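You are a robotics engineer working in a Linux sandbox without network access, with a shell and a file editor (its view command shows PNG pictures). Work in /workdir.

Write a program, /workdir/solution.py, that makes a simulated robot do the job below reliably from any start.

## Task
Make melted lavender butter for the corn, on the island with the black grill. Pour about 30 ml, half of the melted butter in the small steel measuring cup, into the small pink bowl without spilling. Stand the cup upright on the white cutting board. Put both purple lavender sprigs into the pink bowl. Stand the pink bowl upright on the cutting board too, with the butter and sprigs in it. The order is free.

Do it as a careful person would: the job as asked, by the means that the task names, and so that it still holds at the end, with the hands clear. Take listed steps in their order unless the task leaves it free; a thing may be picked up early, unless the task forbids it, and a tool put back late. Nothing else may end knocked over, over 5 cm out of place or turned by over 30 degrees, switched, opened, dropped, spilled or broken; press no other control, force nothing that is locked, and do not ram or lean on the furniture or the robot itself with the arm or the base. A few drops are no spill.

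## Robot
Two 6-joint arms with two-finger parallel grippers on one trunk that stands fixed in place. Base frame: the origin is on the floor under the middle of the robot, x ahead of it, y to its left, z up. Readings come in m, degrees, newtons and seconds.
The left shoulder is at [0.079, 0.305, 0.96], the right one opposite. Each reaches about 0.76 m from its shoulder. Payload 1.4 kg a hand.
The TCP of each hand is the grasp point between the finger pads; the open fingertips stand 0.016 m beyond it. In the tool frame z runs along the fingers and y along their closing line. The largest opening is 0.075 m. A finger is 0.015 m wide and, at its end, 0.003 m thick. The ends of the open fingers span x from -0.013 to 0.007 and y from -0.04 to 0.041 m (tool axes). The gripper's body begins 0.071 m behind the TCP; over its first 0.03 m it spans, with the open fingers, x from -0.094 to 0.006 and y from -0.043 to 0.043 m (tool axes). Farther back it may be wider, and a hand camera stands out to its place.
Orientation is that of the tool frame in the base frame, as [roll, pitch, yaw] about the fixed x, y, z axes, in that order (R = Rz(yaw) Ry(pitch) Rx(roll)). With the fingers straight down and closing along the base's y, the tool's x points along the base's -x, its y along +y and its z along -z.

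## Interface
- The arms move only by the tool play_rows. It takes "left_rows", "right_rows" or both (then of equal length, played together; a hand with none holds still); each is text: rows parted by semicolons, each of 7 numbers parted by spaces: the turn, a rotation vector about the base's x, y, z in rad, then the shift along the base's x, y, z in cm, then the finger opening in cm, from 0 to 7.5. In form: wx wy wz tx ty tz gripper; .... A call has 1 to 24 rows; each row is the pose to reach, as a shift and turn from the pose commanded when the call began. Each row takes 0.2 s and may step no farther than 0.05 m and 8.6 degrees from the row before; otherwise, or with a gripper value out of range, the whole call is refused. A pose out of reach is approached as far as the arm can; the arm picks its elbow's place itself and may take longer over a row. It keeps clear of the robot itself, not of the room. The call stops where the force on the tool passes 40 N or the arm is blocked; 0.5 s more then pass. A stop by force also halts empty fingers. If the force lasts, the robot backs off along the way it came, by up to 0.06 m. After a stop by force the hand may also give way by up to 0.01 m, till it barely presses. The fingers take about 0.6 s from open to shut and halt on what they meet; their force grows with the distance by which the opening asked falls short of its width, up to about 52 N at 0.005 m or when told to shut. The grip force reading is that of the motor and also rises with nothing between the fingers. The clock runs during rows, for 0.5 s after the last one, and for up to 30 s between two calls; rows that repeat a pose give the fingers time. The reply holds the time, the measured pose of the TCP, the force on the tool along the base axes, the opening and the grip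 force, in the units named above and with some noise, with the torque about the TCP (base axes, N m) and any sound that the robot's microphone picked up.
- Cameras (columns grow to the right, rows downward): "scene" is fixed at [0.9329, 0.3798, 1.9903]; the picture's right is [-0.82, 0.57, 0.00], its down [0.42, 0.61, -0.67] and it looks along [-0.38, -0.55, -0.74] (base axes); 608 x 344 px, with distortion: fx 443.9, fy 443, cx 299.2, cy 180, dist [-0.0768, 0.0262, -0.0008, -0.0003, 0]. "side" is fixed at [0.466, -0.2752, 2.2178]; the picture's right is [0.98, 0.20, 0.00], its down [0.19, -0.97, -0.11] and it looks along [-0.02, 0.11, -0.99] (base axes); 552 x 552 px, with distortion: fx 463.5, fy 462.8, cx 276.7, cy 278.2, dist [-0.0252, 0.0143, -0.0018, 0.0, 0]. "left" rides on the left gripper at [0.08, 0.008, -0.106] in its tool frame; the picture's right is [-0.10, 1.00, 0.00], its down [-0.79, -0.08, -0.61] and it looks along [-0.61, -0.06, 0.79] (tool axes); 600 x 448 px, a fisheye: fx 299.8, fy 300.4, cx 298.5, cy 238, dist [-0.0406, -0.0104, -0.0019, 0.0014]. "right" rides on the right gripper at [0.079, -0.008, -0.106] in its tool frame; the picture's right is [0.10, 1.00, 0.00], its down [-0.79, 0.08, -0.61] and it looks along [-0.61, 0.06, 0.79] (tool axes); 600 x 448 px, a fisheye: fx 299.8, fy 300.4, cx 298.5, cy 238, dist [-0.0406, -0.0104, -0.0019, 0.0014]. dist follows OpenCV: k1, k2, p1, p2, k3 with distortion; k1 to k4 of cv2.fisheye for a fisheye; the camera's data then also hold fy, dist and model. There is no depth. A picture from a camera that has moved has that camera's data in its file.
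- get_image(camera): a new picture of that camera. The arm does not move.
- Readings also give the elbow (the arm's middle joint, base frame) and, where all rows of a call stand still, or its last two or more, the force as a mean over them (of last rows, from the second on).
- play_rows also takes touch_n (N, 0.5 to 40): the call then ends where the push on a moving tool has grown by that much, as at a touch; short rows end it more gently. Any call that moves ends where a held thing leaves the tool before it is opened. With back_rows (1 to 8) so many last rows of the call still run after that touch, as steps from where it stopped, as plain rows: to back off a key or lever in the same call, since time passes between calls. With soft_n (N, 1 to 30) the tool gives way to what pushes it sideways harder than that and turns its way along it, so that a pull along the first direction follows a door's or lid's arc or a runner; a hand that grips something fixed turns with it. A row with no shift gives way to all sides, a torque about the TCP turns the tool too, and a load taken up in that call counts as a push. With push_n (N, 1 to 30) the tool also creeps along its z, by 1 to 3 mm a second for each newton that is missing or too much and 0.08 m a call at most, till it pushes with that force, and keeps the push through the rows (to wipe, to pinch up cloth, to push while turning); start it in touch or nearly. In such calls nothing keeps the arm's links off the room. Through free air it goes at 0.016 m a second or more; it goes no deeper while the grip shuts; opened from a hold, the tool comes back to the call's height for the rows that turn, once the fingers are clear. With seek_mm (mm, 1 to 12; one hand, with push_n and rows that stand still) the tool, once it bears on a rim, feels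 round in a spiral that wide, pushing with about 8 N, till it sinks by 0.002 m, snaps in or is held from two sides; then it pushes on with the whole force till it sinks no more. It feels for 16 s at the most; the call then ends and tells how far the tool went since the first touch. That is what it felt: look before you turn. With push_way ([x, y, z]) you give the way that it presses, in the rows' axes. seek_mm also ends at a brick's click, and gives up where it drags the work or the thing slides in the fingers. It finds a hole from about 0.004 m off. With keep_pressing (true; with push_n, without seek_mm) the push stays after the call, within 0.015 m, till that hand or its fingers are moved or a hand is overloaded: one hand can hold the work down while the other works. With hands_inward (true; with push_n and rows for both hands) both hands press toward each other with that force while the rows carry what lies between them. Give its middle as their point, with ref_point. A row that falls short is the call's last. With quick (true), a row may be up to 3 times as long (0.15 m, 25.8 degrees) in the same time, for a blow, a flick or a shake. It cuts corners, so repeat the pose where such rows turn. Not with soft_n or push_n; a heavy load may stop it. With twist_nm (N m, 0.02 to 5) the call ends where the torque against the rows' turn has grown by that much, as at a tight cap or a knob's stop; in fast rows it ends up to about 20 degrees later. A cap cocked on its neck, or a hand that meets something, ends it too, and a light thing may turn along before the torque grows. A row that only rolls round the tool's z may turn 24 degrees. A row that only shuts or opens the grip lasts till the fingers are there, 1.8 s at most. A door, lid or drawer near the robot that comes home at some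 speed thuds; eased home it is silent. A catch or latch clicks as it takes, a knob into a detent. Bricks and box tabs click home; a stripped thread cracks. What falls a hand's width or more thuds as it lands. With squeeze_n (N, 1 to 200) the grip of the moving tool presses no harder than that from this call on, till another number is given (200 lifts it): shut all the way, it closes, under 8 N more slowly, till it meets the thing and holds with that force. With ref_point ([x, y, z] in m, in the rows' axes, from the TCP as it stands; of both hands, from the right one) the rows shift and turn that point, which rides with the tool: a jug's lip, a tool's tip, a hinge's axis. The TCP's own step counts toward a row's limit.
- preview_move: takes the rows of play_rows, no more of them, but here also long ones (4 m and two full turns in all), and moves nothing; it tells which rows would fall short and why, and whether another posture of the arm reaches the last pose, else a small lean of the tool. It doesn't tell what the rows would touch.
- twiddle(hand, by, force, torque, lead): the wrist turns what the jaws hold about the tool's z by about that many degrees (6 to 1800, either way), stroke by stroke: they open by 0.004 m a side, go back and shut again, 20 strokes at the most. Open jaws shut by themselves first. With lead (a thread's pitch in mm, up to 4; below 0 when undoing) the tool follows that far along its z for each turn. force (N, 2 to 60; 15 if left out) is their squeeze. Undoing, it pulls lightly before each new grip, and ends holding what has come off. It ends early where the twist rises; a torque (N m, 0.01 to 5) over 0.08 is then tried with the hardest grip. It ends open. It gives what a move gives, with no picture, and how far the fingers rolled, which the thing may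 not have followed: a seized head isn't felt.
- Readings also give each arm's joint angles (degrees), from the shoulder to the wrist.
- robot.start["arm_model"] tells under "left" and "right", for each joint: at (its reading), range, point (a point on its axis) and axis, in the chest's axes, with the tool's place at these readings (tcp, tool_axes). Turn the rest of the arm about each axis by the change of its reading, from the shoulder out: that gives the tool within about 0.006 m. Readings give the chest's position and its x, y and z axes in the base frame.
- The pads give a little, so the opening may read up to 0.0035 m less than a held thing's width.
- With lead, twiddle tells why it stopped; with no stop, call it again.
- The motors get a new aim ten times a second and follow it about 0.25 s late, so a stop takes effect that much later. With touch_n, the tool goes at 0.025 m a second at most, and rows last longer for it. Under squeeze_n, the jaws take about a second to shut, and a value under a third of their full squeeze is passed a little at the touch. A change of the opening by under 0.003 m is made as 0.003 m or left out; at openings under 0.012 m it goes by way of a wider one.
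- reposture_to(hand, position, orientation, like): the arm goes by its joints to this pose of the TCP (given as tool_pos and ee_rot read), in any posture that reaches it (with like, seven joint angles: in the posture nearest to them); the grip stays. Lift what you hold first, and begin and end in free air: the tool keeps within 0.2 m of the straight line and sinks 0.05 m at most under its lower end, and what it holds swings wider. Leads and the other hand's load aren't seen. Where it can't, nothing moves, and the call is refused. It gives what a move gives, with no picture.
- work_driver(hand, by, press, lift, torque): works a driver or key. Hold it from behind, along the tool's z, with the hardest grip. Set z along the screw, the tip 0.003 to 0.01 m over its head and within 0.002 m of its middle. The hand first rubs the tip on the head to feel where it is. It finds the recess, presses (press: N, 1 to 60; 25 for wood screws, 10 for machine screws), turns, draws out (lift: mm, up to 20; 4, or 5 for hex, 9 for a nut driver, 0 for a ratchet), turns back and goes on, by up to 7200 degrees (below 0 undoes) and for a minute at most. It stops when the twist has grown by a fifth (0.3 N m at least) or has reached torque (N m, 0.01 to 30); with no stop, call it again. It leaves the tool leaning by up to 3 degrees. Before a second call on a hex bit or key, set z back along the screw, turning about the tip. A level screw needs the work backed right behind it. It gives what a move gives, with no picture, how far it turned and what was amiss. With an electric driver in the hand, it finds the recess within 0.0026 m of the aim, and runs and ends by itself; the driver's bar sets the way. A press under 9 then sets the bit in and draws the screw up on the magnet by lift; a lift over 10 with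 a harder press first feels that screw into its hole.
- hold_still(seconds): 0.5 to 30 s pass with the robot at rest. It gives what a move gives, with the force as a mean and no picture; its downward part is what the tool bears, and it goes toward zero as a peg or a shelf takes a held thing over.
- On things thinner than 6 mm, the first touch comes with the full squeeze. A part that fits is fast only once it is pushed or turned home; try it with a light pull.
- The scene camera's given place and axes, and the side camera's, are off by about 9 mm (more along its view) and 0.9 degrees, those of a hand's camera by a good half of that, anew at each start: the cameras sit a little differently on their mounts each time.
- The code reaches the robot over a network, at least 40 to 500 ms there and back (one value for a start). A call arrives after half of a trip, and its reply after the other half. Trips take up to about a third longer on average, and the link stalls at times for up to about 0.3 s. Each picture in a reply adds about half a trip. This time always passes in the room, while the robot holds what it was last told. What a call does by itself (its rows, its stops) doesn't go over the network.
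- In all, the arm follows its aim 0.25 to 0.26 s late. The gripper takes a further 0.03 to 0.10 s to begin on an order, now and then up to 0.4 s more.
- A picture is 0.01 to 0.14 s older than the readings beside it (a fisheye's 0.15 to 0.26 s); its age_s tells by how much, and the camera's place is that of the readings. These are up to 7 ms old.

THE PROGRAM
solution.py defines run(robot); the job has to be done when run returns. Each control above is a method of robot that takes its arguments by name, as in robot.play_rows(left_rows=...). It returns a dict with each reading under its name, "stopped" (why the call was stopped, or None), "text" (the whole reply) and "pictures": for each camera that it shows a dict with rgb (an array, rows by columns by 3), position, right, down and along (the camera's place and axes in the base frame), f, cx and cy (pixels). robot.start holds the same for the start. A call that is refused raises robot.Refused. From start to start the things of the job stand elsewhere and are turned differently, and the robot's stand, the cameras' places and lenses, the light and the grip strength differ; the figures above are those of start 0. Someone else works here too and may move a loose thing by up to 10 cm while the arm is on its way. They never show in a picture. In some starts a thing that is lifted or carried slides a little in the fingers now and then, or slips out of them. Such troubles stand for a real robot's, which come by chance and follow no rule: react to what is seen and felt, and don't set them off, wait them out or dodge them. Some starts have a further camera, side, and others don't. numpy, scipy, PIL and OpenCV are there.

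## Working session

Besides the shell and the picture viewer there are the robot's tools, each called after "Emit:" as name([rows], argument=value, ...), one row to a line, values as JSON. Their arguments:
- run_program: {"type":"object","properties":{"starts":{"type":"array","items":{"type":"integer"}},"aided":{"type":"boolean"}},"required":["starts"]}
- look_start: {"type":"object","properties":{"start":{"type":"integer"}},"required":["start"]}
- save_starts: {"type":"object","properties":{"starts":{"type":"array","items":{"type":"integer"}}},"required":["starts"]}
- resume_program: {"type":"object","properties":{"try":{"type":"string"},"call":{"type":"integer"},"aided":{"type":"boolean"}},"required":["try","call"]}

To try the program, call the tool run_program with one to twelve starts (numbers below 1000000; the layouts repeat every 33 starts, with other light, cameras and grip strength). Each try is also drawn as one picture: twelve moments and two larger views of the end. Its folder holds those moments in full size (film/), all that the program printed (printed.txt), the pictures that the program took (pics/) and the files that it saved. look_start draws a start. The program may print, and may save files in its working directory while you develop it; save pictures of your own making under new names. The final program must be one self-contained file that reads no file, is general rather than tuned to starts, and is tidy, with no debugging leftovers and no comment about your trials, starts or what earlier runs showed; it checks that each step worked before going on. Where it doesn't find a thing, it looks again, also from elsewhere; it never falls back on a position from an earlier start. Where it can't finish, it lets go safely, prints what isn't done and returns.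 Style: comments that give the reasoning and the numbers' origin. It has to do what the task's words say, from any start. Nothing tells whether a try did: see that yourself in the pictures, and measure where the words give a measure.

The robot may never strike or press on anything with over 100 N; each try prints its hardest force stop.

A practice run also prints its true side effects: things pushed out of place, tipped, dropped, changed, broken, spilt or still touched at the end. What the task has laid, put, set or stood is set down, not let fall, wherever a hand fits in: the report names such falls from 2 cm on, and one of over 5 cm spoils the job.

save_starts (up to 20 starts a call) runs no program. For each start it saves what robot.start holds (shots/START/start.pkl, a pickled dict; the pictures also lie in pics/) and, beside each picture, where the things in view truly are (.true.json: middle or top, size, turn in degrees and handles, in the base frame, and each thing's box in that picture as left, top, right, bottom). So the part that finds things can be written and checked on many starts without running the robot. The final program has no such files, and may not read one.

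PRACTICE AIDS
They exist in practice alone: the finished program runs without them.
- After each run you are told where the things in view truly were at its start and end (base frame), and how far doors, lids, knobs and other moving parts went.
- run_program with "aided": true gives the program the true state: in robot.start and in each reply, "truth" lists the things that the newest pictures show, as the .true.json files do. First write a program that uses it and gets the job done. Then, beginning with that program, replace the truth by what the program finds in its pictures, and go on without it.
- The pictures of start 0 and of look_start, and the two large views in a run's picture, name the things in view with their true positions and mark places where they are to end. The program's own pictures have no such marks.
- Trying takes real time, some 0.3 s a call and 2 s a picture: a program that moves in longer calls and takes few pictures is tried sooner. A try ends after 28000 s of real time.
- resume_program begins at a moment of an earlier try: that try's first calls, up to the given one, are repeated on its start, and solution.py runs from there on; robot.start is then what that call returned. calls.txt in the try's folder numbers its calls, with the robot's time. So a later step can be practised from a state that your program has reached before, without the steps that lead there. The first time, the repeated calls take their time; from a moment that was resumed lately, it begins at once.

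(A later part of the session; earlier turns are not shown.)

```bash
cd /workdir; wc -l src/*.py dev/*.py; cat src/p1_geometry.py src/p2_world.py src/p3_arm.py
```

```text
   213 src/p1_geometry.py
    88 src/p2_world.py
   231 src/p3_arm.py
   158 src/p4a_view.py
   311 src/p4b_find.py
   133 src/p4c_eye.py
   190 src/p5_plans.py
   584 src/p6_job.py
   109 dev/base.py
    22 dev/build.py
    37 dev/coll.py
    18 dev/crop.py
    18 dev/errmodel.py
    17 dev/errmodel2.py
    65 dev/exp2.py
    26 dev/feas.py
    22 dev/kin0.py
    20 dev/lib.py
    13 dev/mont.py
    40 dev/off.py
    88 dev/posefit.py
    12 dev/table.py
    16 dev/table2.py
    30 dev/zoom.py
  2461 total
import copy
from collections import Counter

import cv2
import numpy as np
from scipy.ndimage import map_coordinates
from scipy.spatial.transform import Rotation

# ---------------------------------------------------------------------------------------------
# Sizes of the things (m). They say what to look for; all places come from the pictures.
# ---------------------------------------------------------------------------------------------
TOP = 0.92                      # height of the island's worktop
BOARD_TOP = TOP + 0.004
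BOARD_HALF = (0.15, 0.255)      # half the board's width and length
CUP_HEIGHT = 0.052
CUP_INSIDE = 0.036              # inner radius at the rim; the rolled bead stands out to 0.039
CUP_OUTSIDE = 0.039
CUP_FLOOR = 0.034               # inner radius at the bottom
HANDLE_HEIGHT = 0.05
HANDLE_END = 0.126              # from the cup's axis; the handle is flat, at the rim's height
BOWL_HEIGHT = 0.074
BOWL_RADIUS = 0.0728
# (radius, height) of the middle of the bowl's wall, which is about 5 mm thick.
BOWL_WALL = np.array([(0.0, 0.004), (0.030, 0.004), (0.042, 0.014), (0.055, 0.029),
                      (0.063, 0.045), (0.0675, 0.060), (0.0705, 0.072)])
BOWL_SLOPE = 15                 # degrees by which the wall leans out under the rim
# Radius, height and ml of a pool of butter in the bowl.
POOL = np.array([(0.0, 0.004, 0), (0.025, 0.005, 5), (0.0314, 0.0065, 16), (0.0353, 0.0085, 30),
                 (0.044, 0.0145, 63), (0.052, 0.026, 140)])
SPRIG_LENGTH = 0.114
GRILL_HALF = (0.232, 0.176)     # at its foot; higher up it bulges by 0.01
GRILL_CORNER = 0.075            # radius of its corners
GRILL_TOP = TOP + 0.136
FOOD_TOP = TOP + 0.19           # corn and chicken on the grill
POST_TOP = TOP + 0.125          # the jar and the mug


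class Trouble(Exception):
    """A step could not be done, or did not work."""


# ---------------------------------------------------------------------------------------------
# Poses are 4 x 4 matrices and angles are degrees. Nearly all functions also take whole arrays
# of them, so that the planner can weigh thousands of ways at once.
# ---------------------------------------------------------------------------------------------
def turn(axis, degrees):
    """The turn about the x, y or z axis."""
    angle = np.radians(degrees)
    i, j = {"x": (1, 2), "y": (2, 0), "z": (0, 1)}[axis]
    pose = np.tile(np.eye(4), np.shape(angle) + (1, 1))
    pose[..., i, i] = pose[..., j, j] = np.cos(angle)
    pose[..., j, i] = np.sin(angle)
    pose[..., i, j] = -np.sin(angle)
    return pose


def shift(x=0.0, y=0.0, z=0.0):
    vector = np.stack(np.broadcast_arrays(x, y, z), -1)
    pose = np.tile(np.eye(4), vector.shape[:-1] + (1, 1))
    pose[..., :3, 3] = vector
    return pose


def make_pose(rotation, position):
    pose = np.eye(4)
    pose[:3, :3], pose[:3, 3] = rotation, position
    return pose


def small_pose(values):
    """A pose from a shift (m) and a rotation vector (degrees)."""
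    return make_pose(Rotation.from_rotvec(np.radians(values[3:6])).as_matrix(), values[:3])


def inverse(pose):
    return np.linalg.inv(pose)


def apply(pose, points):
    """The points (n x 3), as each of the poses places them."""
    return np.asarray(points) @ np.swapaxes(pose[..., :3, :3], -1, -2) + pose[..., None, :3, 3]


def angle_between(a, b):
    """The angle of the turn that leads from pose a to pose b."""
    trace = (a[..., :3, :3] * b[..., :3, :3]).sum((-1, -2))
    return np.degrees(np.arccos(np.clip((trace - 1) / 2, -1, 1)))


def blend(a, b, shares):
    """Poses on the straight way from a to b."""
    shares = np.asarray(shares, float)[:, None]
    whole = Rotation.from_matrix(b[:3, :3] @ a[:3, :3].T).as_rotvec()
    poses = shift(*(a[:3, 3] + shares * (b[:3, 3] - a[:3, 3])).T)
    poses[:, :3, :3] = Rotation.from_rotvec(shares * whole).as_matrix() @ a[:3, :3]
    return poses


def heading(vector):
    return np.degrees(np.arctan2(vector[..., 1], vector[..., 0]))


def direction(degrees):
    return np.stack([np.cos(np.radians(degrees)), np.sin(np.radians(degrees))], -1)


def wrap(degrees):
    return (degrees + 180) % 360 - 180


def length(vector):
    return np.linalg.norm(vector, axis=-1)


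def grid(*values):
    """All combinations of the values, as one flat array for each."""
    return [v.ravel() for v in np.meshgrid(*values, indexing="ij")]


def ring(radius, height, count):
    return np.c_[radius * direction(np.arange(count) * 360 / count), np.full(count, height)]


# ---------------------------------------------------------------------------------------------
# The arm. Link lengths and ranges are those of robot.start["arm_model"], without its third
# joint, which is fixed. side is 1 for the right arm and -1 for the left, its mirror image.
# ---------------------------------------------------------------------------------------------
LOWEST = np.array([-148, -88, 2, -88, 2, -118.0])
HIGHEST = np.array([173, 118, 175, 88, 178, 118.0])
UPPER_ARM = 0.264
FOREARM = (0.245, 0.06)
WRIST_LINK = 0.074
TCP_FROM_WRIST = np.array([0.044, 0.0, 0.1663])     # in the tool's axes
FINGERS_DOWN = np.diag([-1.0, 1.0, -1.0, 1.0])
FINGERTIP = 0.016                                   # beyond the TCP


def shoulder(side):
    return np.array([0.06, -0.3 * side, 0.96])


def arm_frames(side, q):
    """The frames of elbow, wrist and tool at the joint angles q."""
    q = np.moveaxis(np.asarray(q, float), -1, 0)
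    elbow = (shift(*shoulder(side)) @ turn("z", side * q[0]) @ shift(0.02) @ turn("y", q[1])
             @ shift(z=UPPER_ARM) @ turn("y", q[2] - 90))
    wrist = elbow @ shift(FOREARM[0], 0, FOREARM[1]) @ turn("y", q[3] - 90) @ shift(z=-WRIST_LINK)
    tool = (wrist @ turn("x", side * (90 - q[4])) @ turn("z", -side * q[5]) @ FINGERS_DOWN
            @ shift(*TCP_FROM_WRIST))
    return elbow, wrist, tool


def tool_pose(side, q):
    return arm_frames(side, q)[2]


def joint_angles(side, pose):
    """The joint angles (elbow up) for a pose of the tool; nan where it is out of reach."""
    # The last two axes meet in the wrist point, which lies in the arm's upright plane.
    wrist = pose[..., :3, 3] - pose[..., :3, :3] @ TCP_FROM_WRIST - shoulder(side)
    swing = heading(wrist)
    rest = turn("z", -swing) @ pose @ FINGERS_DOWN
    pitch = np.arctan2(rest[..., 0, 2], rest[..., 2, 2])
    lean = np.arcsin(np.clip(rest[..., 1, 2], -1, 1))
    roll = np.arctan2(rest[..., 1, 0], rest[..., 1, 1])
    out = length(wrist[..., :2]) - 0.02 + WRIST_LINK * np.sin(pitch)
    up = wrist[..., 2] + WRIST_LINK * np.cos(pitch)
    span, forearm = np.hypot(out, up), np.hypot(*FOREARM)
    with np.errstate(invalid="ignore"):
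        at_shoulder = np.arccos((UPPER_ARM**2 + span**2 - forearm**2) / (2 * UPPER_ARM * span))
        at_elbow = np.arccos((UPPER_ARM**2 + forearm**2 - span**2) / (2 * UPPER_ARM * forearm))
    second = np.degrees(np.arctan2(out, up) - at_shoulder)
    third = 180 - np.degrees(at_elbow - np.arctan2(FOREARM[1], FOREARM[0]))
    return np.stack([side * swing, second, third, np.degrees(pitch) + 180 - second - third,
                     90 + side * np.degrees(lean), -side * np.degrees(roll)], -1)


def hand_balls(opening):
    """Balls (x, y, z, radius in the tool's axes) that wrap the fingers, gripper and camera."""
    # A finger is a triangular plate that widens towards -x and thickens outward.
    finger = ((0.014, 0.002, (0.004, -0.006)), (0.0, 0.003, (0.003, -0.008, -0.018)),
              (-0.02, 0.006, (0.0, -0.017, -0.034)), (-0.045, 0.013, (-0.007, -0.03, -0.05)),
              (-0.068, 0.013, (-0.007, -0.035, -0.06, -0.085)))
    balls = [(x, sign * (opening / 2 + r), z, r)
             for z, r, xs in finger for x in xs for sign in (-1, 1)]
    balls += [(x, y, -0.085, 0.015) for x in (-0.009, -0.044, -0.079) for y in (-0.028, 0, 0.028)]
    balls += [(-0.044, 0, z, 0.032) for z in (-0.115, -0.14, -0.166)]
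    balls += [(x, 0, -0.118, 0.008) for x in (0.005, 0.03, 0.055)] + [(0.085, 0, -0.118, 0.022)]
    return np.array(balls)


TIP_BALLS = 10      # so many of the first hand balls make the fingertips, which do the touching


def arm_balls(side, q, opening):
    """Centres and radii of the balls that wrap hand, wrist and forearm at joint angles q."""
    elbow, wrist, tool = arm_frames(side, q)
    hand = hand_balls(opening)
    centres = np.concatenate([
        apply(tool, hand[:, :3]),
        apply(wrist, [(0.06, 0, 0), (0.04, 0, 0.04), (0, 0, WRIST_LINK)]),
        apply(elbow, [(0.17, 0, 0.055), (0.09, 0, 0.05)])], -2)
    return centres, np.r_[hand[:, 3], 0.045, 0.035, 0.045, 0.04, 0.04]


# Balls that wrap the things that are carried, in their own frames: the origin is under the
# middle of a vessel, with x along the cup's handle, or in the middle of a sprig, with x along it.
CUP_BALLS = np.r_[np.c_[ring(0.030, 0.006, 10), np.full(10, 0.006)],
                  np.c_[ring(0.033, 0.026, 10), np.full(10, 0.005)],
                  np.c_[ring(0.036, 0.049, 14), np.full(14, 0.004)],
                  [(x, y, 0.05, 0.004) for x in (0.06, 0.08, 0.1, 0.122) for y in (-0.006, 0.006)]]
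BOWL_BALLS = np.concatenate([np.c_[ring(r, z, 18), np.full(18, 0.004)] for r, z in BOWL_WALL[1:]])
SPRIG_BALLS = np.array([(x, 0, 0, 0.004) for x in np.linspace(-0.053, 0.053, 7)])


# ---------------------------------------------------------------------------------------------
# What stands on the island, and how far points are from it.
# ---------------------------------------------------------------------------------------------
def _solid(sideways, above):
    """The distance to an upright solid, from those to its side and its top."""
    return (np.hypot(np.maximum(sideways, 0), np.maximum(above, 0))
            + np.minimum(np.maximum(sideways, above), 0))


def from_post(points, centre, radius, top):
    return _solid(length(points[..., :2] - centre) - radius, points[..., 2] - top)


def from_block(points, centre, yaw, half, corner, top):
    along, across = direction(yaw), direction(yaw + 90)
    offset = points[..., :2] - centre
    outline = _solid(np.abs(offset @ along) - half[0] + corner,
                     np.abs(offset @ across) - half[1] + corner) - corner
    return _solid(outline, points[..., 2] - top)


def from_line(points, a, b):
    a, b = np.asarray(a), np.asarray(b)
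    share = np.clip((points - a) @ (b - a) / ((b - a) @ (b - a)), 0, 1)
    return length(points - a - share[..., None] * (b - a))


def from_wall(points, pose, profile):
    """The distance to the wall of an upright vessel with that (radius, height) profile."""
    section = np.stack([length(points[..., :2] - pose[:2, 3]), points[..., 2] - pose[2, 3]], -1)
    return np.min([from_line(section, a, b) for a, b in zip(profile, profile[1:])], 0)


def board_pose(board):
    return shift(board[0], board[1], BOARD_TOP) @ turn("z", board[2])


def inside_board(points, board):
    """How far the points lie inside the outline of a board at x, y, yaw."""
    offset = points[..., :2] - board[:2]
    return np.minimum(BOARD_HALF[0] - np.abs(offset @ direction(board[2])),
                      BOARD_HALF[1] - np.abs(offset @ direction(board[2] + 90)))


def inside_grill(points, grill):
    return -from_block(points, grill[:2], grill[2], GRILL_HALF, GRILL_CORNER, np.inf)


class World:
    """Where the things were last seen."""

    def __init__(self):
        self.at = {}                    # the poses of "cup" and "bowl", unless they are in the hand
        self.sprigs = []                # the poses of those that lie loose
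        self.board = self.grill = None  # x, y, yaw
        self.posts = []                 # other tall things: x, y, radius, top
        self.unsure = True              # while so, the arm keeps above all that stands about

    def footing(self, point):
        """The height of what a thing stands on there."""
        return BOARD_TOP if inside_board(point, self.board) > 0 else TOP

    def distance(self, points, without=()):
        """From each point to the nearest thing, leaving out those that are named."""
        found = [np.ones(points.shape[:-1])]
        if "top" not in without:
            found.append(points[..., 2] - BOARD_TOP)
        if self.unsure:
            # The island begins just ahead of the hands as they stand at the start.
            found.append(_solid(0.32 - points[..., 0], points[..., 2] - POST_TOP))
        if self.grill is not None:
            place = (self.grill[:2], self.grill[2])
            found.append(from_block(points, *place, GRILL_HALF, GRILL_CORNER, GRILL_TOP - 0.01)
                         - 0.01)
            found.append(from_block(points, *place, (0.16, 0.15), 0.03, FOOD_TOP))
        if "bowl" in self.at and "bowl" not in without:
            found.append(from_wall(points, self.at["bowl"], BOWL_WALL) - 0.0025)
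        if "cup" in self.at and "cup" not in without:
            # The butter counts as solid: no finger is to dip into it.
            wall = [(0.0, 0.02), (0.037, 0.02), (0.037, 0.0), (0.037, CUP_HEIGHT - 0.002)]
            found.append(from_wall(points, self.at["cup"], np.array(wall)) - 0.002)
        if "cup" in self.at:
            ends = apply(self.at["cup"], [(0.046, 0, 0.046), (HANDLE_END - 0.006, 0, 0.046)])
            found.append(from_line(points, *ends) - 0.009)
        found += [from_post(points, post[:2], *post[2:]) for post in self.posts]
        return np.min(found, 0)


# ---------------------------------------------------------------------------------------------
# Moving one arm. Poses and joint angles here are the true ones, as far as they are known:
# the readings plus the joint offsets that the survey finds.
# ---------------------------------------------------------------------------------------------
SAFE = 0.010                # the gap that ways keep: the soft joints trail by up to 7 mm
FREE = (0.040, 7.5)         # the longest step and turn of one row (0.2 s) with nothing to spill
STEADY = (0.018, 4.0)       # ... with a vessel, whose butter should not slosh
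CREEP = (0.005, 2.0)        # ... for the last centimetres
OPEN, EMPTY = 0.075, 0.0012
# Degrees by which friction holds each joint behind its aim, in the sense in which it last moved.
FRICTION = np.array([0.22, 0.38, 0.28, 0.28, 0.42, 0.32])


class Load:
    """A held thing: its pose in the tool's frame and the balls that wrap it."""

    def __init__(self, pose, balls):
        self.pose, self.balls = pose, balls


class Arm:
    def __init__(self, robot, name, world):
        self.robot, self.name, self.world = robot, name, world
        self.side = 1 if name == "right" else -1
        self.offsets = np.zeros(6)
        self.random = np.random.default_rng(0)
        self.note(robot.start)
        self.sense = np.zeros(6)        # in which each joint last moved, from -1 to 1
        self.opening = min(self.width, OPEN)
        self.load = None

    def note(self, reply):
        angles = Rotation.from_euler("xyz", reply[self.name + "_ee_rot"], degrees=True)
        self.read_pose = make_pose(angles.as_matrix(), reply[self.name + "_tool_pos"])
        self.read_q = np.delete(reply[self.name + "_joint angles"], 2)
        self.width = reply[self.name + "_width"]
        self.reply = reply

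    @property
    def q(self):
        return self.read_q + self.offsets

    @property
    def pose(self):
        return tool_pose(self.side, self.q)

    def solve(self, poses):
        return joint_angles(self.side, poses)

    # -- what is in reach and clear ----------------------------------------------------------
    def reach_left(self, q):
        """Degrees to the nearest end of a joint's range; the elbow is not to stretch out."""
        read = q - self.offsets
        left = np.minimum(read - LOWEST, HIGHEST - read).min(-1)
        return np.nan_to_num(np.minimum(left, (q[..., 2] - 18) / 2), nan=-90)

    def room(self, q, opening=None, load=None, tips_touch=(), load_touches=()):
        """The least gap (m) between the arm, with its load, and anything else, at each q.

        A degree left in a joint's range counts as 4 mm, about what it moves the tool.
        """
        opening = self.opening if opening is None else opening
        room = np.array(0.004 * self.reach_left(q))
        some = room > 0
        if not some.any():
            return room
        centres, radii = arm_balls(self.side, q[some], opening)
        tips = self.world.distance(centres[:, :TIP_BALLS], tips_touch) - radii[:TIP_BALLS]
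        rest = self.world.distance(centres[:, TIP_BALLS:]) - radii[TIP_BALLS:]
        gaps = [room[some], tips.min(1) + 0.004, rest.min(1)]
        # The hand also has to stay off the arm's own column, and well off the other arm.
        for side, radius in ((self.side, 0.09), (-self.side, 0.16)):
            apart = length(centres[:, :-2, :2] - shoulder(side)[:2]) - radii[:-2]
            gaps.append(apart.min(1) - radius)
        if load is not None:
            held = load.pose if load.pose.ndim == 2 else load.pose[some]
            points = apply(tool_pose(self.side, q[some]) @ held, load.balls[:, :3])
            gaps.append((self.world.distance(points, load_touches) - load.balls[:, 3]).min(1))
        room[some] = np.min(gaps, 0)
        return room

    def find_way(self, start, goal, to_q, spread, weights, load_touches=()):
        """A clear path of joint angles between two states, which to_q turns into joint angles.

        It is straight if that is clear, else the shortest by one or two of some random points.
        """
        def room(states):
            return self.room(to_q(states), load=self.load, load_touches=load_touches)

        ends = room(np.array([start, goal]))
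        shares = np.linspace(0, 1, 13)

        def clear(a, b, gap_a, gap_b):
            # Near an end that is itself close to something, that closeness is allowed.
            legs = a[..., None, :] + shares[:, None] * (b - a)[..., None, :]
            needed = np.minimum(gap_a + 0.04 * shares, gap_b + 0.04 * (1 - shares)) - 0.003
            return (room(legs) >= np.minimum(needed, 1.5 * SAFE)).all(-1)

        def confirmed(*points):
            states = np.concatenate([np.linspace(a, b, 40) for a, b in zip(points, points[1:])])
            return to_q(states) if room(states).min() >= min(ends.min() - 0.004, SAFE) else None

        if clear(start, goal, *ends) and (path := confirmed(start, goal)) is not None:
            return path
        for scale in (1, 1, 2, 2, 3, 4):
            vias = (start + self.random.uniform(-0.1, 1.1, (400, 1)) * (goal - start)
                    + self.random.normal(0, scale, (400, 6)) * spread)
            vias = vias[room(vias) > 1.5 * SAFE]
            first, last = vias[clear(start, vias, ends[0], 1)], vias[clear(vias, goal, 1, ends[1])]
            pairs = [(a, b) for a in first[:60] for b in last[:60]]
            pairs.sort(key=lambda p: length(np.diff([start, *p, goal], axis=0) * weights).sum())
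            for a, b in pairs[:150]:
                if clear(a, b, 1, 1) and (path := confirmed(start, a, b, goal)) is not None:
                    return path
        raise Trouble("no clear way for the arm")

    def way_to(self, goal):
        # The weights say how far each joint moves the hand.
        return self.find_way(self.q, goal, lambda q: q, np.array([6, 7, 10, 10, 10, 10]),
                             np.array([1, 1, 0.8, 0.5, 0.4, 0.25]))

    def way_with_vessel(self, goal):
        """A way that brings the held vessel to a pose, tilted no more than at its two ends."""
        def state(pose):
            """x, y, z, the turn about the upright and the tilt as a rotation vector."""
            axis = np.cross([0, 0, 1], pose[:3, 2])
            tilt = axis / max(length(axis), 1e-9) * np.arccos(np.clip(pose[2, 2], -1, 1))
            yaw = heading(Rotation.from_rotvec(-tilt).apply(pose[:3, 0]))
            return np.r_[pose[:3, 3], yaw, np.degrees(tilt[:2])]

        def to_q(states):
            tilts = np.radians(states[..., 4:]).reshape(-1, 2)
            tilts = Rotation.from_rotvec(np.c_[tilts, np.zeros(len(tilts))]).as_matrix()
            poses = shift(states[..., 0], states[..., 1], states[..., 2]) @ turn("z", states[..., 3])
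            poses[..., :3, :3] = tilts.reshape(poses.shape[:-2] + (3, 3)) @ poses[..., :3, :3]
            return self.solve(poses @ inverse(self.load.pose))

        start, end = state(self.pose @ self.load.pose), state(goal)
        # Turn the way round that the wrist's roll allows: it is what mostly makes this turn.
        roll = self.solve(goal @ inverse(self.load.pose))[5] - self.q[5]
        end[3] = start[3] - self.side * roll + wrap(end[3] - start[3] + self.side * roll)
        return self.find_way(start, end, to_q, np.array([0.025, 0.025, 0.02, 12, 0, 0]),
                             np.array([1, 1, 2, 0.001, 0, 0]))

    # -- moving ------------------------------------------------------------------------------
    def play(self, start, poses, **options):
        """Plays rows that lead from the pose start through these poses."""
        rows = [[*Rotation.from_matrix(pose[:3, :3] @ start[:3, :3].T).as_rotvec(),
                 *100 * (pose[:3, 3] - start[:3, 3]), 100 * self.opening] for pose in poses]
        text = "; ".join(" ".join(f"{value:.4f}" for value in row) for row in rows)
        reply = self.robot.play_rows(**{self.name + "_rows": text}, **options)
        self.note(reply)
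        if reply["stopped"]:
            raise Trouble(f"the arm was stopped: {reply['stopped']}")
        if any("out of reach" in key for key in reply):
            raise Trouble("a pose was out of the arm's reach")
        self.check_load()

    def check_load(self):
        # Empty fingers read under 0.8 mm; the thinnest hold, on the cup's wall, reads 2 mm.
        if self.load is not None and self.width < EMPTY:
            raise Trouble("the fingers hold nothing")

    def follow(self, path, pace=FREE):
        """Goes along a path of joint angles that begins at the present ones, easing in and out.

        Rows count from the last command, so whatever lead that has for a load's sag is kept.
        """
        path = np.asarray(path) - self.offsets
        if not np.isfinite(path).all():
            raise Trouble("a way leads out of the arm's reach")
        senses = [self.sense]
        for step in np.diff(path, axis=0):
            senses.append(np.clip(senses[-1] + step / 0.3, -1, 1))
        path, self.sense = path + FRICTION * senses, senses[-1]
        poses = tool_pose(self.side, path)
        steps = np.maximum(length(np.diff(poses[:, :3, 3], axis=0)) / pace[0],
                           angle_between(poses[:-1], poses[1:]) / pace[1])
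        done, start = np.r_[0, np.cumsum(steps + 1e-6)], poses[0]
        # A call has 24 rows at the most, and easing takes up to a third of them.
        calls = int(np.ceil(done[-1] / 16))
        for begin in np.arange(calls) * done[-1] / calls:
            count = int(np.ceil(1.45 * done[-1] / calls))
            speeds = np.minimum(np.sin(np.pi * (np.arange(count) + 0.5) / count), 0.6)
            marks = begin + np.cumsum(speeds) / speeds.sum() * done[-1] / calls
            rows = tool_pose(self.side, np.stack([np.interp(marks, done, q) for q in path.T], -1))
            self.play(start, rows)
            start = rows[-1]

    def go(self, goal):
        """Goes to the joint angles goal through free air."""
        self.follow(self.way_to(goal))

    def slide(self, goal, within=0.002, tries=4, pace=CREEP):
        """Moves the tool straight to a pose, and goes on while friction or sag leave it short."""
        for _ in range(tries):
            # A turn counts by what it moves a vessel's far side, 6 cm away.
            if max(length((goal - self.pose)[:3, 3]), angle_between(goal, self.pose) / 1000) < within:
                return
            self.follow(self.solve(blend(self.pose, goal, np.linspace(0, 1, 12))), pace)

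    def rise(self, height):
        """Goes straight up, or up and back along the fingers, as far as the arm reaches."""
        up, back = grid(height * np.array([1, 0.75, 0.5, 0.25]), (0, 0.02, 0.04))
        goals = shift(z=up) @ self.pose @ shift(z=-back)
        room = self.room(self.solve(goals), load=self.load, load_touches=("top",))
        best = np.argmax(np.minimum(room, SAFE) + 0.1 * up - 0.02 * back)
        if self.reach_left(self.solve(goals[best])) > 1:
            self.slide(goals[best], 0.008, 2, STEADY)

    def stay(self, rows, **options):
        self.play(np.eye(4), [np.eye(4)] * rows, **options)

    def press(self, lowest):
        """Sinks with a light push till the tool rests on something, or is below lowest."""
        while (height := self.pose[2, 3]) > lowest:
            # Through free air, four such rows sink by about 18 mm.
            self.stay(4, push_n=3, push_way=[0, 0, -1])
            if height - self.pose[2, 3] < 0.004:
                return True
        return False

    def grip(self, opening, squeeze=200):
        self.opening = opening
        self.stay(3, squeeze_n=squeeze)

    def wait(self, seconds):
        self.note(self.robot.hold_still(seconds=seconds))
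        self.check_load()
```

```bash
cd /workdir; cat src/p4a_view.py src/p4b_find.py
```

```text
# ---------------------------------------------------------------------------------------------
# Pictures. Light and colour cast differ, so all colours are taken relative to the worktop's:
# red is log(R/G), blue is log(B/G) and light is log(G), and all three are 0 on the worktop.
# ---------------------------------------------------------------------------------------------
PICTURE_CIRCLE = 1.0    # the fisheye's picture ends at this many focal lengths from its centre


class View:
    """A picture with the pose of its camera (x to the right, y down, z along the view)."""

    def __init__(self, picture):
        axes = np.array([picture["right"], picture["down"], picture["along"]], float).T
        self.pose = make_pose(Rotation.from_matrix(axes).as_matrix(), picture["position"])
        self.focal = np.array([picture["f"], picture.get("fy", picture["f"])])
        self.centre = np.array([picture["cx"], picture["cy"]])
        self.fisheye = picture.get("model") == "fisheye"
        self.lens = np.array(picture.get("dist", np.zeros(5)), float)
        self.image = cv2.GaussianBlur(picture["rgb"].astype(np.float32), (0, 0), 0.6)
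        self.white = np.ones(3)
        self.clear = np.zeros(self.image.shape[:2], np.uint8)   # 1 where it shows the room
        self.clear[2:-2, 2:-2] = 1
        if self.fisheye:
            rows, columns = np.indices(self.clear.shape)
            off_centre = length((np.dstack([columns, rows]) - self.centre) / self.focal)
            self.clear[off_centre > PICTURE_CIRCLE] = 0

    def project(self, points):
        """The pixels of points that are given in the camera's frame."""
        if self.fisheye:
            off = length(points[..., :2]) + 1e-12
            angle = np.minimum(np.arctan2(off, points[..., 2]), 1.4)
            scale = angle * np.polyval(np.r_[self.lens[::-1], 1], angle**2) / off
            return points[..., :2] * scale[..., None] * self.focal + self.centre
        flat = np.clip(points[..., :2] / np.maximum(points[..., 2:], 1e-3), -1.2, 1.2)
        k1, k2, p1, p2, k3 = self.lens
        square = (flat**2).sum(-1, keepdims=True)
        bent = (flat * (np.polyval([k3, k2, k1, 1], square) + 2 * (flat @ [p2, p1])[..., None])
                + square * [p2, p1])
        return bent * self.focal + self.centre

    def pixels(self, points):
        return self.project((np.asarray(points) - self.pose[:3, 3]) @ self.pose[:3, :3])

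    def hide(self, points, margin=4):
        """Marks what lies behind these points (in the camera's frame) as not seen."""
        hull = cv2.convexHull(np.round(self.project(points)).astype(np.int32))
        cv2.fillConvexPoly(self.clear, hull, 0)
        cv2.polylines(self.clear, [hull], True, 0, 2 * margin)

    def shows(self, pixels):
        where = np.clip(np.round(pixels).astype(int), 0, np.array(self.clear.shape[::-1]) - 1)
        return self.clear[where[..., 1], where[..., 0]] > 0

    def sample(self, pixels):
        """R, G and B at these pixels, as shares of the worktop's."""
        where = [pixels[..., 1], pixels[..., 0]]
        return np.stack([map_coordinates(self.image[..., k], where, order=1, mode="nearest")
                         for k in range(3)], -1) / self.white

    def colours(self, points):
        """red, blue and light where the picture shows these points, and whether it does."""
        pixels = self.pixels(points)
        r, g, b = np.moveaxis(np.log(self.sample(pixels) + 0.03), -1, 0)
        return r - g, b - g, g, self.shows(pixels)

    def bright_colours(self, points):
        """R, G and B at those of the points that are seen, and neither dark nor glaring."""
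        pixels = self.pixels(points.reshape(-1, 3))
        rgb = (self.sample(pixels) * self.white)[self.shows(pixels)] + 1
        return rgb[(rgb.max(1) < 250) & (rgb[:, 1] > 0.55 * np.percentile(np.r_[rgb[:, 1], 0], 85))]

    def expose(self, white, points):
        """Takes the worktop's tint from white, and its brightness from where it shows."""
        rgb = self.bright_colours(points)
        bare = (np.abs(tint(rgb) - tint(white)) < 0.04).all(1)
        self.white = white * (np.median(rgb[bare, 1]) / white[1] if bare.sum() > 40 else 1)

    def edges(self, points, outward, reach, strength):
        """Looks for an edge across each point, up to reach pixels to either side.

        strength rates the steps (inner side less outer) in red, blue and light. Gives the
        edges' pixels, the direction across them, and how strong they are: 0 where not seen.
        """
        pixels = self.pixels(points)
        along = self.pixels(points + 0.01 * np.cross([0, 0, 1], outward)) - pixels
        across = along[:, ::-1] * [1, -1] / length(along)[:, None]
        across *= np.sign(((self.pixels(points + 0.01 * outward) - pixels) * across).sum(1))[:, None]
        marks = np.arange(-reach - 1.5, reach + 1.6, 0.5)
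        lines = pixels[:, None] + marks[:, None] * across[:, None]
        # Logarithms would shift an edge towards its dark side, so these steps are linear.
        rgb = self.sample(lines)
        r, g, b = np.moveaxis((rgb[:, :-4] - rgb[:, 4:]) / rgb.mean((1, 2), keepdims=True), -1, 0)
        rating = strength(r - g, b - g, g)
        best = 1 + np.argmax(rating[:, 1:-1], 1)
        before, peak, after = np.take_along_axis(rating, best[:, None] + [-1, 0, 1], 1).T
        is_peak = (peak >= before) & (peak >= after) & self.shows(lines).all(1)
        between = np.where(is_peak, (before - after) / (before - 2 * peak + after - 1e-9), 0) / 4
        return pixels + (marks[2 + best] + between)[:, None] * across, across, peak * is_peak


def on_level(view, point, height):
    """The point at that height which the view shows in the same pixel."""
    camera = view.pose[:3, 3]
    return camera + (point - camera) * (height - camera[2]) / (point[2] - camera[2])


def tint(rgb):
    return np.log(rgb[..., ::2] / rgb[..., 1:2])


def balance(views, points):
    """Finds the worktop's colour in views of one camera, from points that are mostly on it."""
    rgb = np.concatenate([view.bright_colours(points) for view in views] + [[(170, 170, 170)]])
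    tints = tint(rgb)
    # Board, bowl and towel are all bluer than the worktop, so it is the yellowest large cluster.
    crowd = (np.abs(tints[::len(tints) // 300 + 1, None] - tints) < 0.02).all(-1).sum(1)
    common = tints[::len(tints) // 300 + 1][crowd >= 0.5 * crowd.max()]
    middle = common[np.argmin(common[:, 1])]
    for _ in range(4):
        bare = (np.abs(tints - middle) < 0.035).all(1)
        middle = np.median(tints[bare], 0)
    white = np.exp(np.insert(middle, 1, 0)) * np.median(rgb[bare, 1])
    for view in views:
        view.expose(white, points)
    return white


def cells(centre, half, step, height):
    """A level grid of points round a centre."""
    x, y = np.meshgrid(*[c + step * np.arange(-round(h / step), round(h / step) + 1)
                         for c, h in zip(centre[:2], np.broadcast_to(half, 2))], indexing="ij")
    return np.dstack([x, y, np.full(x.shape, height)])


def mean_under(values, seen, kernel):
    """For each place of the kernel: the mean of the seen values under it, and the share seen."""
    kernel = kernel.astype(np.float32) / kernel.sum()
    total, share = (cv2.filter2D(a.astype(np.float32), -1, kernel, borderType=cv2.BORDER_CONSTANT)
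                    for a in (values * seen, seen))
    return total / np.maximum(share, 0.25), share


def robust_fit(residuals, start, priors, scale, rounds=6):
    """Gauss-Newton that heeds residuals beyond scale less and less (Cauchy's weights).

    priors tells by how much each unknown may differ from 0, as a residual differs by 1.
    """
    values, priors = np.array(start, float), np.asarray(priors, float)
    for _ in range(rounds):
        now = residuals(values)
        slopes = np.array([(residuals(values + step) - now) / 1e-3
                           for step in 1e-3 * np.diag(priors)]).reshape(len(priors), -1)
        weighted = slopes / (1 + (now / scale)**2)
        values -= priors * np.linalg.solve(weighted @ slopes.T + np.eye(len(priors)),
                                           weighted @ now + values / priors)
    return values


# ---------------------------------------------------------------------------------------------
# Finding things in a picture.
# ---------------------------------------------------------------------------------------------
def ramp(values, low, high):
    return np.clip((values - low) / (high - low), 0, 1)


def butter_colour(red, blue, light):
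    """Butter has hardly any blue (-1 and less); the steel wall above it mirrors it (-0.6)."""
    return ramp(-blue, 0.25, 0.55) * ramp(red, 0.0, 0.08)


def bowl_colour(red, blue, light):
    """The bowl is redder (0.05) and bluer (0.19) than the worktop; the board is less red."""
    return ramp(red + 0.6 * blue, 0.04, 0.14) * ramp(blue, -0.02, 0.06) * ramp(light, -1.3, -0.9)


class Rim:
    """What a vessel's rim looks like: a level circle with a colour inside it.

    alone: how much it counts against a place that the colour goes on outside the circle.
    """

    def __init__(self, radius, height, colour, alone, strength):
        self.radius, self.height, self.colour = radius, height, colour
        self.alone, self.strength = alone, strength

    def search(self, view, foot, within, slack):
        """The place of the vessel's foot at which the colour best ends in a circle, if any.

        It looks up to within (m) to the sides of foot, and up to slack above and below.
        """
        step, band = self.radius / 16, 0.16 * self.radius
        out = length(cells((0, 0), self.radius + band, step, 0)) - self.radius
        found = []
        for rise in np.linspace(-slack, slack, 1 + 2 * int(np.ceil(np.sqrt(slack / 0.008)))):
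            points = cells(foot, within + self.radius + band, step, foot[2] + rise + self.height)
            *colours, seen = view.colours(points)
            match = self.colour(*colours)
            inner, share = mean_under(match, seen, (out < 0) & (out > -band))
            outer, _ = mean_under(match, seen, (out > 0) & (out < band))
            middle, _ = mean_under(np.maximum(match, butter_colour(*colours)), seen, out < 0)
            rating = (inner - self.alone * outer) * middle * ramp(share, 0.2, 0.6)
            rating[length(points[..., :2] - foot[:2]) > within] = 0
            best = np.unravel_index(np.argmax(rating), rating.shape)
            found.append((rating[best], points[best] - [0, 0, self.height]))
        rating, place = max(found, key=lambda f: f[0])
        return place if rating > 0.2 else None

    def refine(self, view, foot, slack):
        """Fits the circle to edges. Gives the foot's place and the share of the rim that fits."""
        outward = ring(1, 0, 90)
        circle = foot + self.radius * outward + [0, 0, self.height]
        moved = np.zeros(3)
        # The search is good to a tenth of the radius, which takes more pixels from close by.
        widest = max(5, round(0.1 * self.radius * view.focal[0] / length(foot - view.pose[:3, 3])))
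        for reach in (widest, 5, 3, 2):
            pixels, across, strong = view.edges(circle + moved, outward, reach, self.strength)

            def misses(move):
                return ((view.pixels(circle + move) - pixels) * across).sum(1)[strong > 0.1]

            moved = robust_fit(misses, moved, (0.02, 0.02, slack), reach / 3, 3)
        return foot + moved, (np.abs(misses(moved)) < 1.2).sum() / len(circle)

    def lets_see(self, points, camera, foot):
        """Whether a camera sees these points in the vessel over its near wall."""
        share = (foot[2] + self.height - points[..., 2:]) / (camera[..., 2:] - points[..., 2:])
        return length((points + share * (camera - points) - foot)[..., :2]) < 0.9 * self.radius

    def find(self, view, foot, within, slack=0.008, needed=0.35):
        place = self.search(view, foot, within, slack)
        if place is None:
            return None
        place, share = self.refine(view, place, slack + 0.001)
        return place if share >= needed else None


BOWL_RIM = Rim(BOWL_RADIUS, BOWL_HEIGHT - 0.0004, bowl_colour, 1,
               lambda red, blue, light: 3 * red + 2.5 * blue + np.abs(light) * 0.6 + light * 0.2)
CUP_RIM = Rim(CUP_INSIDE, CUP_HEIGHT - 0.001, butter_colour, 1.8,
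              lambda red, blue, light: 0.6 * red - blue + 0.3 * light)


def best_outline(match, seen, points, within, yaws, inside):
    """x, y and yaw of the outline in which match, a map of the points, best ends; or None.

    inside(points, place) tells how far points lie inside the outline.
    """
    near, step = points[..., :2].mean((0, 1)), points[1, 0, 0] - points[0, 0, 0]
    kernel, found = cells((0, 0), 0.33, step, TOP), []
    for yaw in yaws:
        depth = inside(kernel, np.array([0, 0, yaw]))
        inner, share = mean_under(match, seen, (depth > 0) & (depth < 0.025))
        outer, _ = mean_under(match, seen, (depth < 0) & (depth > -0.025))
        rating = (inner - outer) * np.sqrt(np.maximum(share, 0))
        rating[(np.abs(points[..., :2] - near) > within).any(-1)] = 0
        best = np.unravel_index(np.argmax(rating), rating.shape)
        found.append((rating[best], np.r_[points[best][:2], yaw]))
    rating, place = max(found, key=lambda f: f[0])
    return place if rating > 0.15 else None


def find_board(views, near, within, yaws, step):
    """The rectangle that is paler and greener than what lies round it."""
    points = cells(near, np.add(within, 0.32), step, BOARD_TOP)
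    total = count = 0
    for view in views:
        red, blue, light, seen = view.colours(points)
        seen &= light > -0.6    # what is darker is an arm or a thing in front of it
        # The board is less red (-0.05) and bluer (0.09) than the worktop.
        total = total + seen * ramp(0.5 * blue - red, 0.02, 0.07) * ramp(-red, -0.01, 0.02)
        count = count + seen
    return best_outline(total / np.maximum(count, 1), count > 0, points, within, yaws, inside_board)


def find_grill(views, near, within, yaws, step, heights):
    """The patch over which the views show black, or the food on it, at all these heights."""
    points = cells(near, np.add(within, 0.32), step, TOP)
    total = count = 0
    for view in views:
        red, blue, light, seen = view.colours(np.array([points + [0, 0, z] for z in heights]))
        # The grill's light is about -1.8; shadows on the worktop stay above -1.
        match = np.max([ramp(-light, 0.8, 1.3), ramp(red, 0.2, 0.3), ramp(-blue, 0.6, 0.8)], 0)
        seen &= bowl_colour(red, blue, light) < 0.5
        total = total + np.where(seen, match, 1).min(0) * seen.any(0)
        count = count + seen.any(0)
    return best_outline(total / np.maximum(count, 1), count > 0, points, within, yaws, inside_grill)


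def purple_colour(red, blue, light):
    """Lavender is as blue as the bowl or more so, but far darker."""
    return ramp(blue, 0.04, 0.14) * ramp(-light, 0.55, 0.85)


def black_colour(red, blue, light):
    return ramp(-light, 1.1, 1.6)


def mug_colour(red, blue, light):
    """The mug is a pale yellow (blue -0.28); the wooden cupboards are redder and darker."""
    return ramp(-blue, 0.14, 0.22) * ramp(blue, -0.5, -0.4) * ramp(-red, -0.11, -0.07)


# The other things that are tall enough to be in the way: the radius to keep off, and the
# colours that they show at some heights.
JAR = (0.032, ((purple_colour, 0.008, (0.01, 0.025, 0.04, 0.055)), (black_colour, 0.012, (0.1,))))
MUG = (0.065, ((mug_colour, 0.028, (0.0, 0.02)), (mug_colour, 0.038, (0.1, 0.12))))


def find_post(views, near, within, look):
    """x, y, radius and top of an upright thing with that look, or None."""
    points, rating = cells(near, within, 0.008, TOP), 1
    for colour, radius, heights in look[1]:
        samples = points[:, :, None] + np.concatenate([ring(radius, z, 4) for z in heights])
        total = count = 0
        for view in views:
            *colours, seen = view.colours(samples)
            total, count = total + (seen * colour(*colours)).mean(-1), count + seen.mean(-1)
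        rating = rating * total / (count + 0.3)
    best = np.unravel_index(np.argmax(rating), rating.shape)
    return np.r_[points[best][:2], look[0], POST_TOP] if rating[best] > 0.2 else None


def board_edges(view, board):
    """Points on the board's outline (in its own frame), their pixels and the way across them."""
    outward = np.repeat([(1, 0, 0), (-1, 0, 0), (0, 1, 0), (0, -1, 0)], 12, 0)
    along = np.tile(np.linspace(-0.85, 0.85, 12), 4)[:, None] * outward[:, [1, 0, 2]]
    points, pose = (outward + along) * [*BOARD_HALF, 0], board_pose(board)
    pixels, across, strong = view.edges(apply(pose, points), outward @ pose[:3, :3].T, 6,
                                        lambda red, blue, light: 2 * blue - 3 * red + light)
    some = (strong > 0.08) & (view.sample(pixels - 3 * across)[:, 1] > 0.7)
    return points[some], pixels[some], across[some]


def find_fingertips(views, expected):
    """The pixels of the two fingertips, from pictures that were taken with the same opening."""
    # The fingers are black in all pictures, while the worktop passes behind them in some.
    brightest = np.max([view.image[..., 1] / view.white[1] for view in views], 0)
    tips = []
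    for column, row in np.round(expected).astype(int):
        fine = cv2.resize(brightest[row - 45:row + 75, column - 45:column + 45], None, fx=4, fy=4)
        _, labels = cv2.connectedComponents((fine < 0.55).astype(np.uint8))
        if not labels[-1].any():
            return None
        rows, columns = np.nonzero(labels == np.argmax(np.bincount(labels[-1])[1:]) + 1)
        end = rows < rows.min() + 6
        if rows.min() == 0 or np.ptp(columns[end]) > 50:
            return None
        tips.append((np.array([columns[end].mean(), rows.min() - 0.5]) - 1.5) / 4
                    + [column - 45, row - 45])
    return np.array(tips)


def find_sprigs(view, near, within, height=TOP):
    """(rating, pose) of each sprig within some distance of a point; x points to its head."""
    points = cells(near, within + 0.04, 0.003, height + 0.004)
    red, blue, light, seen = view.colours(points)
    blue = (blue * seen).astype(np.float32)
    spots = (cv2.blur(blue, (3, 3)) - cv2.blur(blue, (11, 11))) * (blue > 0.12) * (light < 0)
    peaks = (spots > 0.06) & (spots == cv2.dilate(spots, np.ones((21, 21))))
    heads = points[peaks][np.argsort(-spots[peaks])[:8]]
    found = [sprig for head in heads for sprig in sprigs_by(view, head)]
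    return distinct([sprig for sprig in found if length(sprig[1][:2, 3] - near[:2]) < within])


def sprigs_by(view, spot):
    """The sprigs that have their heads near a blue spot.

    The head is bluer (by 0.4) and the leafy middle less red (by 0.08) than what lies on both
    sides of them, and neither is brighter than the worktop. A clear picture rates about 0.8.
    """
    points, found = cells((0, 0), 0.11, 0.0015, 0), []
    red, blue, light, seen = view.colours(points + spot)
    maps = np.dstack([blue, -red, -light, seen]).astype(np.float32)
    middle, near = (len(points) - 1) / 2, length(points + [0.036, 0, 0]) < 0.042
    for yaw in range(0, 360, 4):
        turning = cv2.getRotationMatrix2D((middle, middle), -yaw, 1)
        # Means over strips of 4.5 x 40 mm, and how they stand out from those 9 mm to each side.
        means = cv2.blur(cv2.warpAffine(maps, turning, maps.shape[:2]), (3, 27))
        beside = np.maximum(np.roll(means, 6, 1), np.roll(means, -6, 1))
        bluer, greener, darker, _ = np.moveaxis(means - beside, -1, 0)
        blue, green, dark, seen = np.moveaxis(means, -1, 0)
        head = np.maximum(bluer / 0.35, 0) * ramp(blue, 0.05, 0.2) * ramp(dark, 0, 0.15)
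        # A head that juts out over the island's edge has the dark floor behind it.
        head *= np.maximum(ramp(darker, 0.03, 0.15), beside[..., 2] > 0.6)
        leaves = np.maximum(greener / 0.06, 0) * ramp(darker, 0.02, 0.1) * ramp(green, -0.02, 0.02)
        # The head's middle is 36 mm ahead of the sprig's, that of the leaves 10 mm behind it.
        rating = near * np.sqrt(np.roll(head * (seen > 0.9), -24, 0)
                                * np.roll(leaves * (seen > 0.9) * (dark < 1.2), 7, 0))
        peaks = (rating > 0.25) & (rating == cv2.dilate(rating, np.ones((15, 15))))
        found += [(value, shift(*spot) @ turn("z", yaw) @ shift(*place))
                  for value, place in zip(rating[peaks], points[peaks])]
    return found


def distinct(sprigs):
    """The best of each group of (rating, pose) that have their heads in the same place."""
    kept = []
    for rating, pose in sorted(sprigs, key=lambda sprig: -sprig[0]):
        head = apply(pose, [(0.035, 0, 0)])
        if all(from_line(head, *apply(other, [(0.015, 0, 0), (0.055, 0, 0)])) > 0.008
               for _, other in kept):
            kept.append((rating, pose))
    return kept


def find_handle(sightings):
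    """The heading of the cup's handle, from views and the cup's place in each of them.

    Steel may be bright or dark, but the handle has a sharp edge 10 mm to each side.
    """
    yaws, total = np.arange(-180, 180, 2), 0
    out, side, across = np.meshgrid(np.linspace(0.05, 0.11, 13), np.array([-1, 1]),
                                    np.arange(0.006, 0.0141, 0.001), indexing="ij")
    strip = np.stack([out, side * across, np.full(out.shape, HANDLE_HEIGHT)], -1)
    for view, foot in sightings:
        points = apply(shift(*foot) @ turn("z", yaws), strip.reshape(-1, 3))
        red, blue, light, seen = (a.reshape(-1, *out.shape) for a in view.colours(points))
        steps = sum(weight * np.abs(a[..., 3:] - a[..., :-3])
                    for weight, a in ((1, light), (2, blue), (3, red))).max(-1)
        total = total + (np.minimum(steps.min(-1), 0.4) * seen.all((2, 3))).mean(1)
    rival = total[np.abs(wrap(yaws - yaws[np.argmax(total)])) > 30].max()
    return yaws[np.argmax(total)] if total.max() > 1.3 * rival else None


def butter_depth(view, foot):
    """How high the butter stands in the cup: where it meets its darker image in the far wall."""
    away = foot[:2] - view.pose[:2, 3]
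    outward = np.c_[direction(heading(away) + np.linspace(-40, 40, 21)), np.zeros(21)]
    heights = np.arange(0.004, 0.036, 0.0005)
    radii = np.interp(heights, (0, CUP_HEIGHT), (CUP_FLOOR, CUP_INSIDE))
    points = foot + radii[:, None, None] * outward + heights[:, None, None] * [0, 0, 1]
    red, blue, light, seen = view.colours(points)
    seen &= CUP_RIM.lets_see(points, view.pose[:3, 3], foot)
    fall = np.median((light[:-4] - light[4:]) * (seen[:-4] & seen[4:]), 1)
    return heights[2 + np.argmax(fall)] if fall.max() > 0.08 else None


def butter_in_bowl(view, foot):
    """The ml of butter in the bowl, from the radius of its pool; None where that is hidden."""
    outward, radii = ring(1, 0, 72), np.arange(0.006, 0.052, 0.00025)
    heights = np.interp(radii, POOL[:, 0], POOL[:, 1])
    points = foot + radii[:, None, None] * outward + heights[:, None, None] * [0, 0, 1]
    pixels = view.pixels(points)
    seen = view.shows(pixels) & BOWL_RIM.lets_see(points, view.pose[:3, 3], foot)
    rgb = view.sample(pixels)
    butter = rgb[..., 2] < 0.6 * rgb[..., 1]
    # The pool ends where the blue rises most over 3 mm, from butter to pink.
    rise = (rgb[12:, :, 2] - rgb[:-12, :, 2]) * (seen[12:] & seen[:-12] & butter[:-12] & ~butter[12:])
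    some = rise.max(0) > 0.1
    if some.sum() < 20:
        inner = (radii < 0.03)[:, None] & seen
        return 0.0 if inner.sum() > 2000 and butter[inner].mean() < 0.1 else None
    weights = np.maximum(rise - 0.7 * rise.max(0), 0)[:, some]
    ends = radii[6:-6] @ weights / weights.sum(0)
    # The rim gives the pool's middle to about 2 mm, so that is fitted along with the radius.
    fit = robust_fit(lambda v: (v[0] + outward[some, :2] @ v[1:] - ends) / 0.001,
                     (np.median(ends), 0, 0), (1, 0.002, 0.002), 1)
    return float(np.interp(fit[0], POOL[:, 0], POOL[:, 2]))


def heads_in_bowl(view, foot):
    """About how many heads of lavender lie in the bowl, each covering some 2.4 square cm."""
    points = cells(foot, 0.066, 0.001, foot[2] + 0.045)
    red, blue, light, seen = view.colours(points)
    inside = seen & (length(points[..., :2] - foot[:2]) < 0.066)
    pink = np.median(blue[inside & (blue > -0.1)]) if (inside & (blue > -0.1)).any() else 0
    return (inside & (blue > pink + 0.12) & (light < -0.1)).sum() / 240
```

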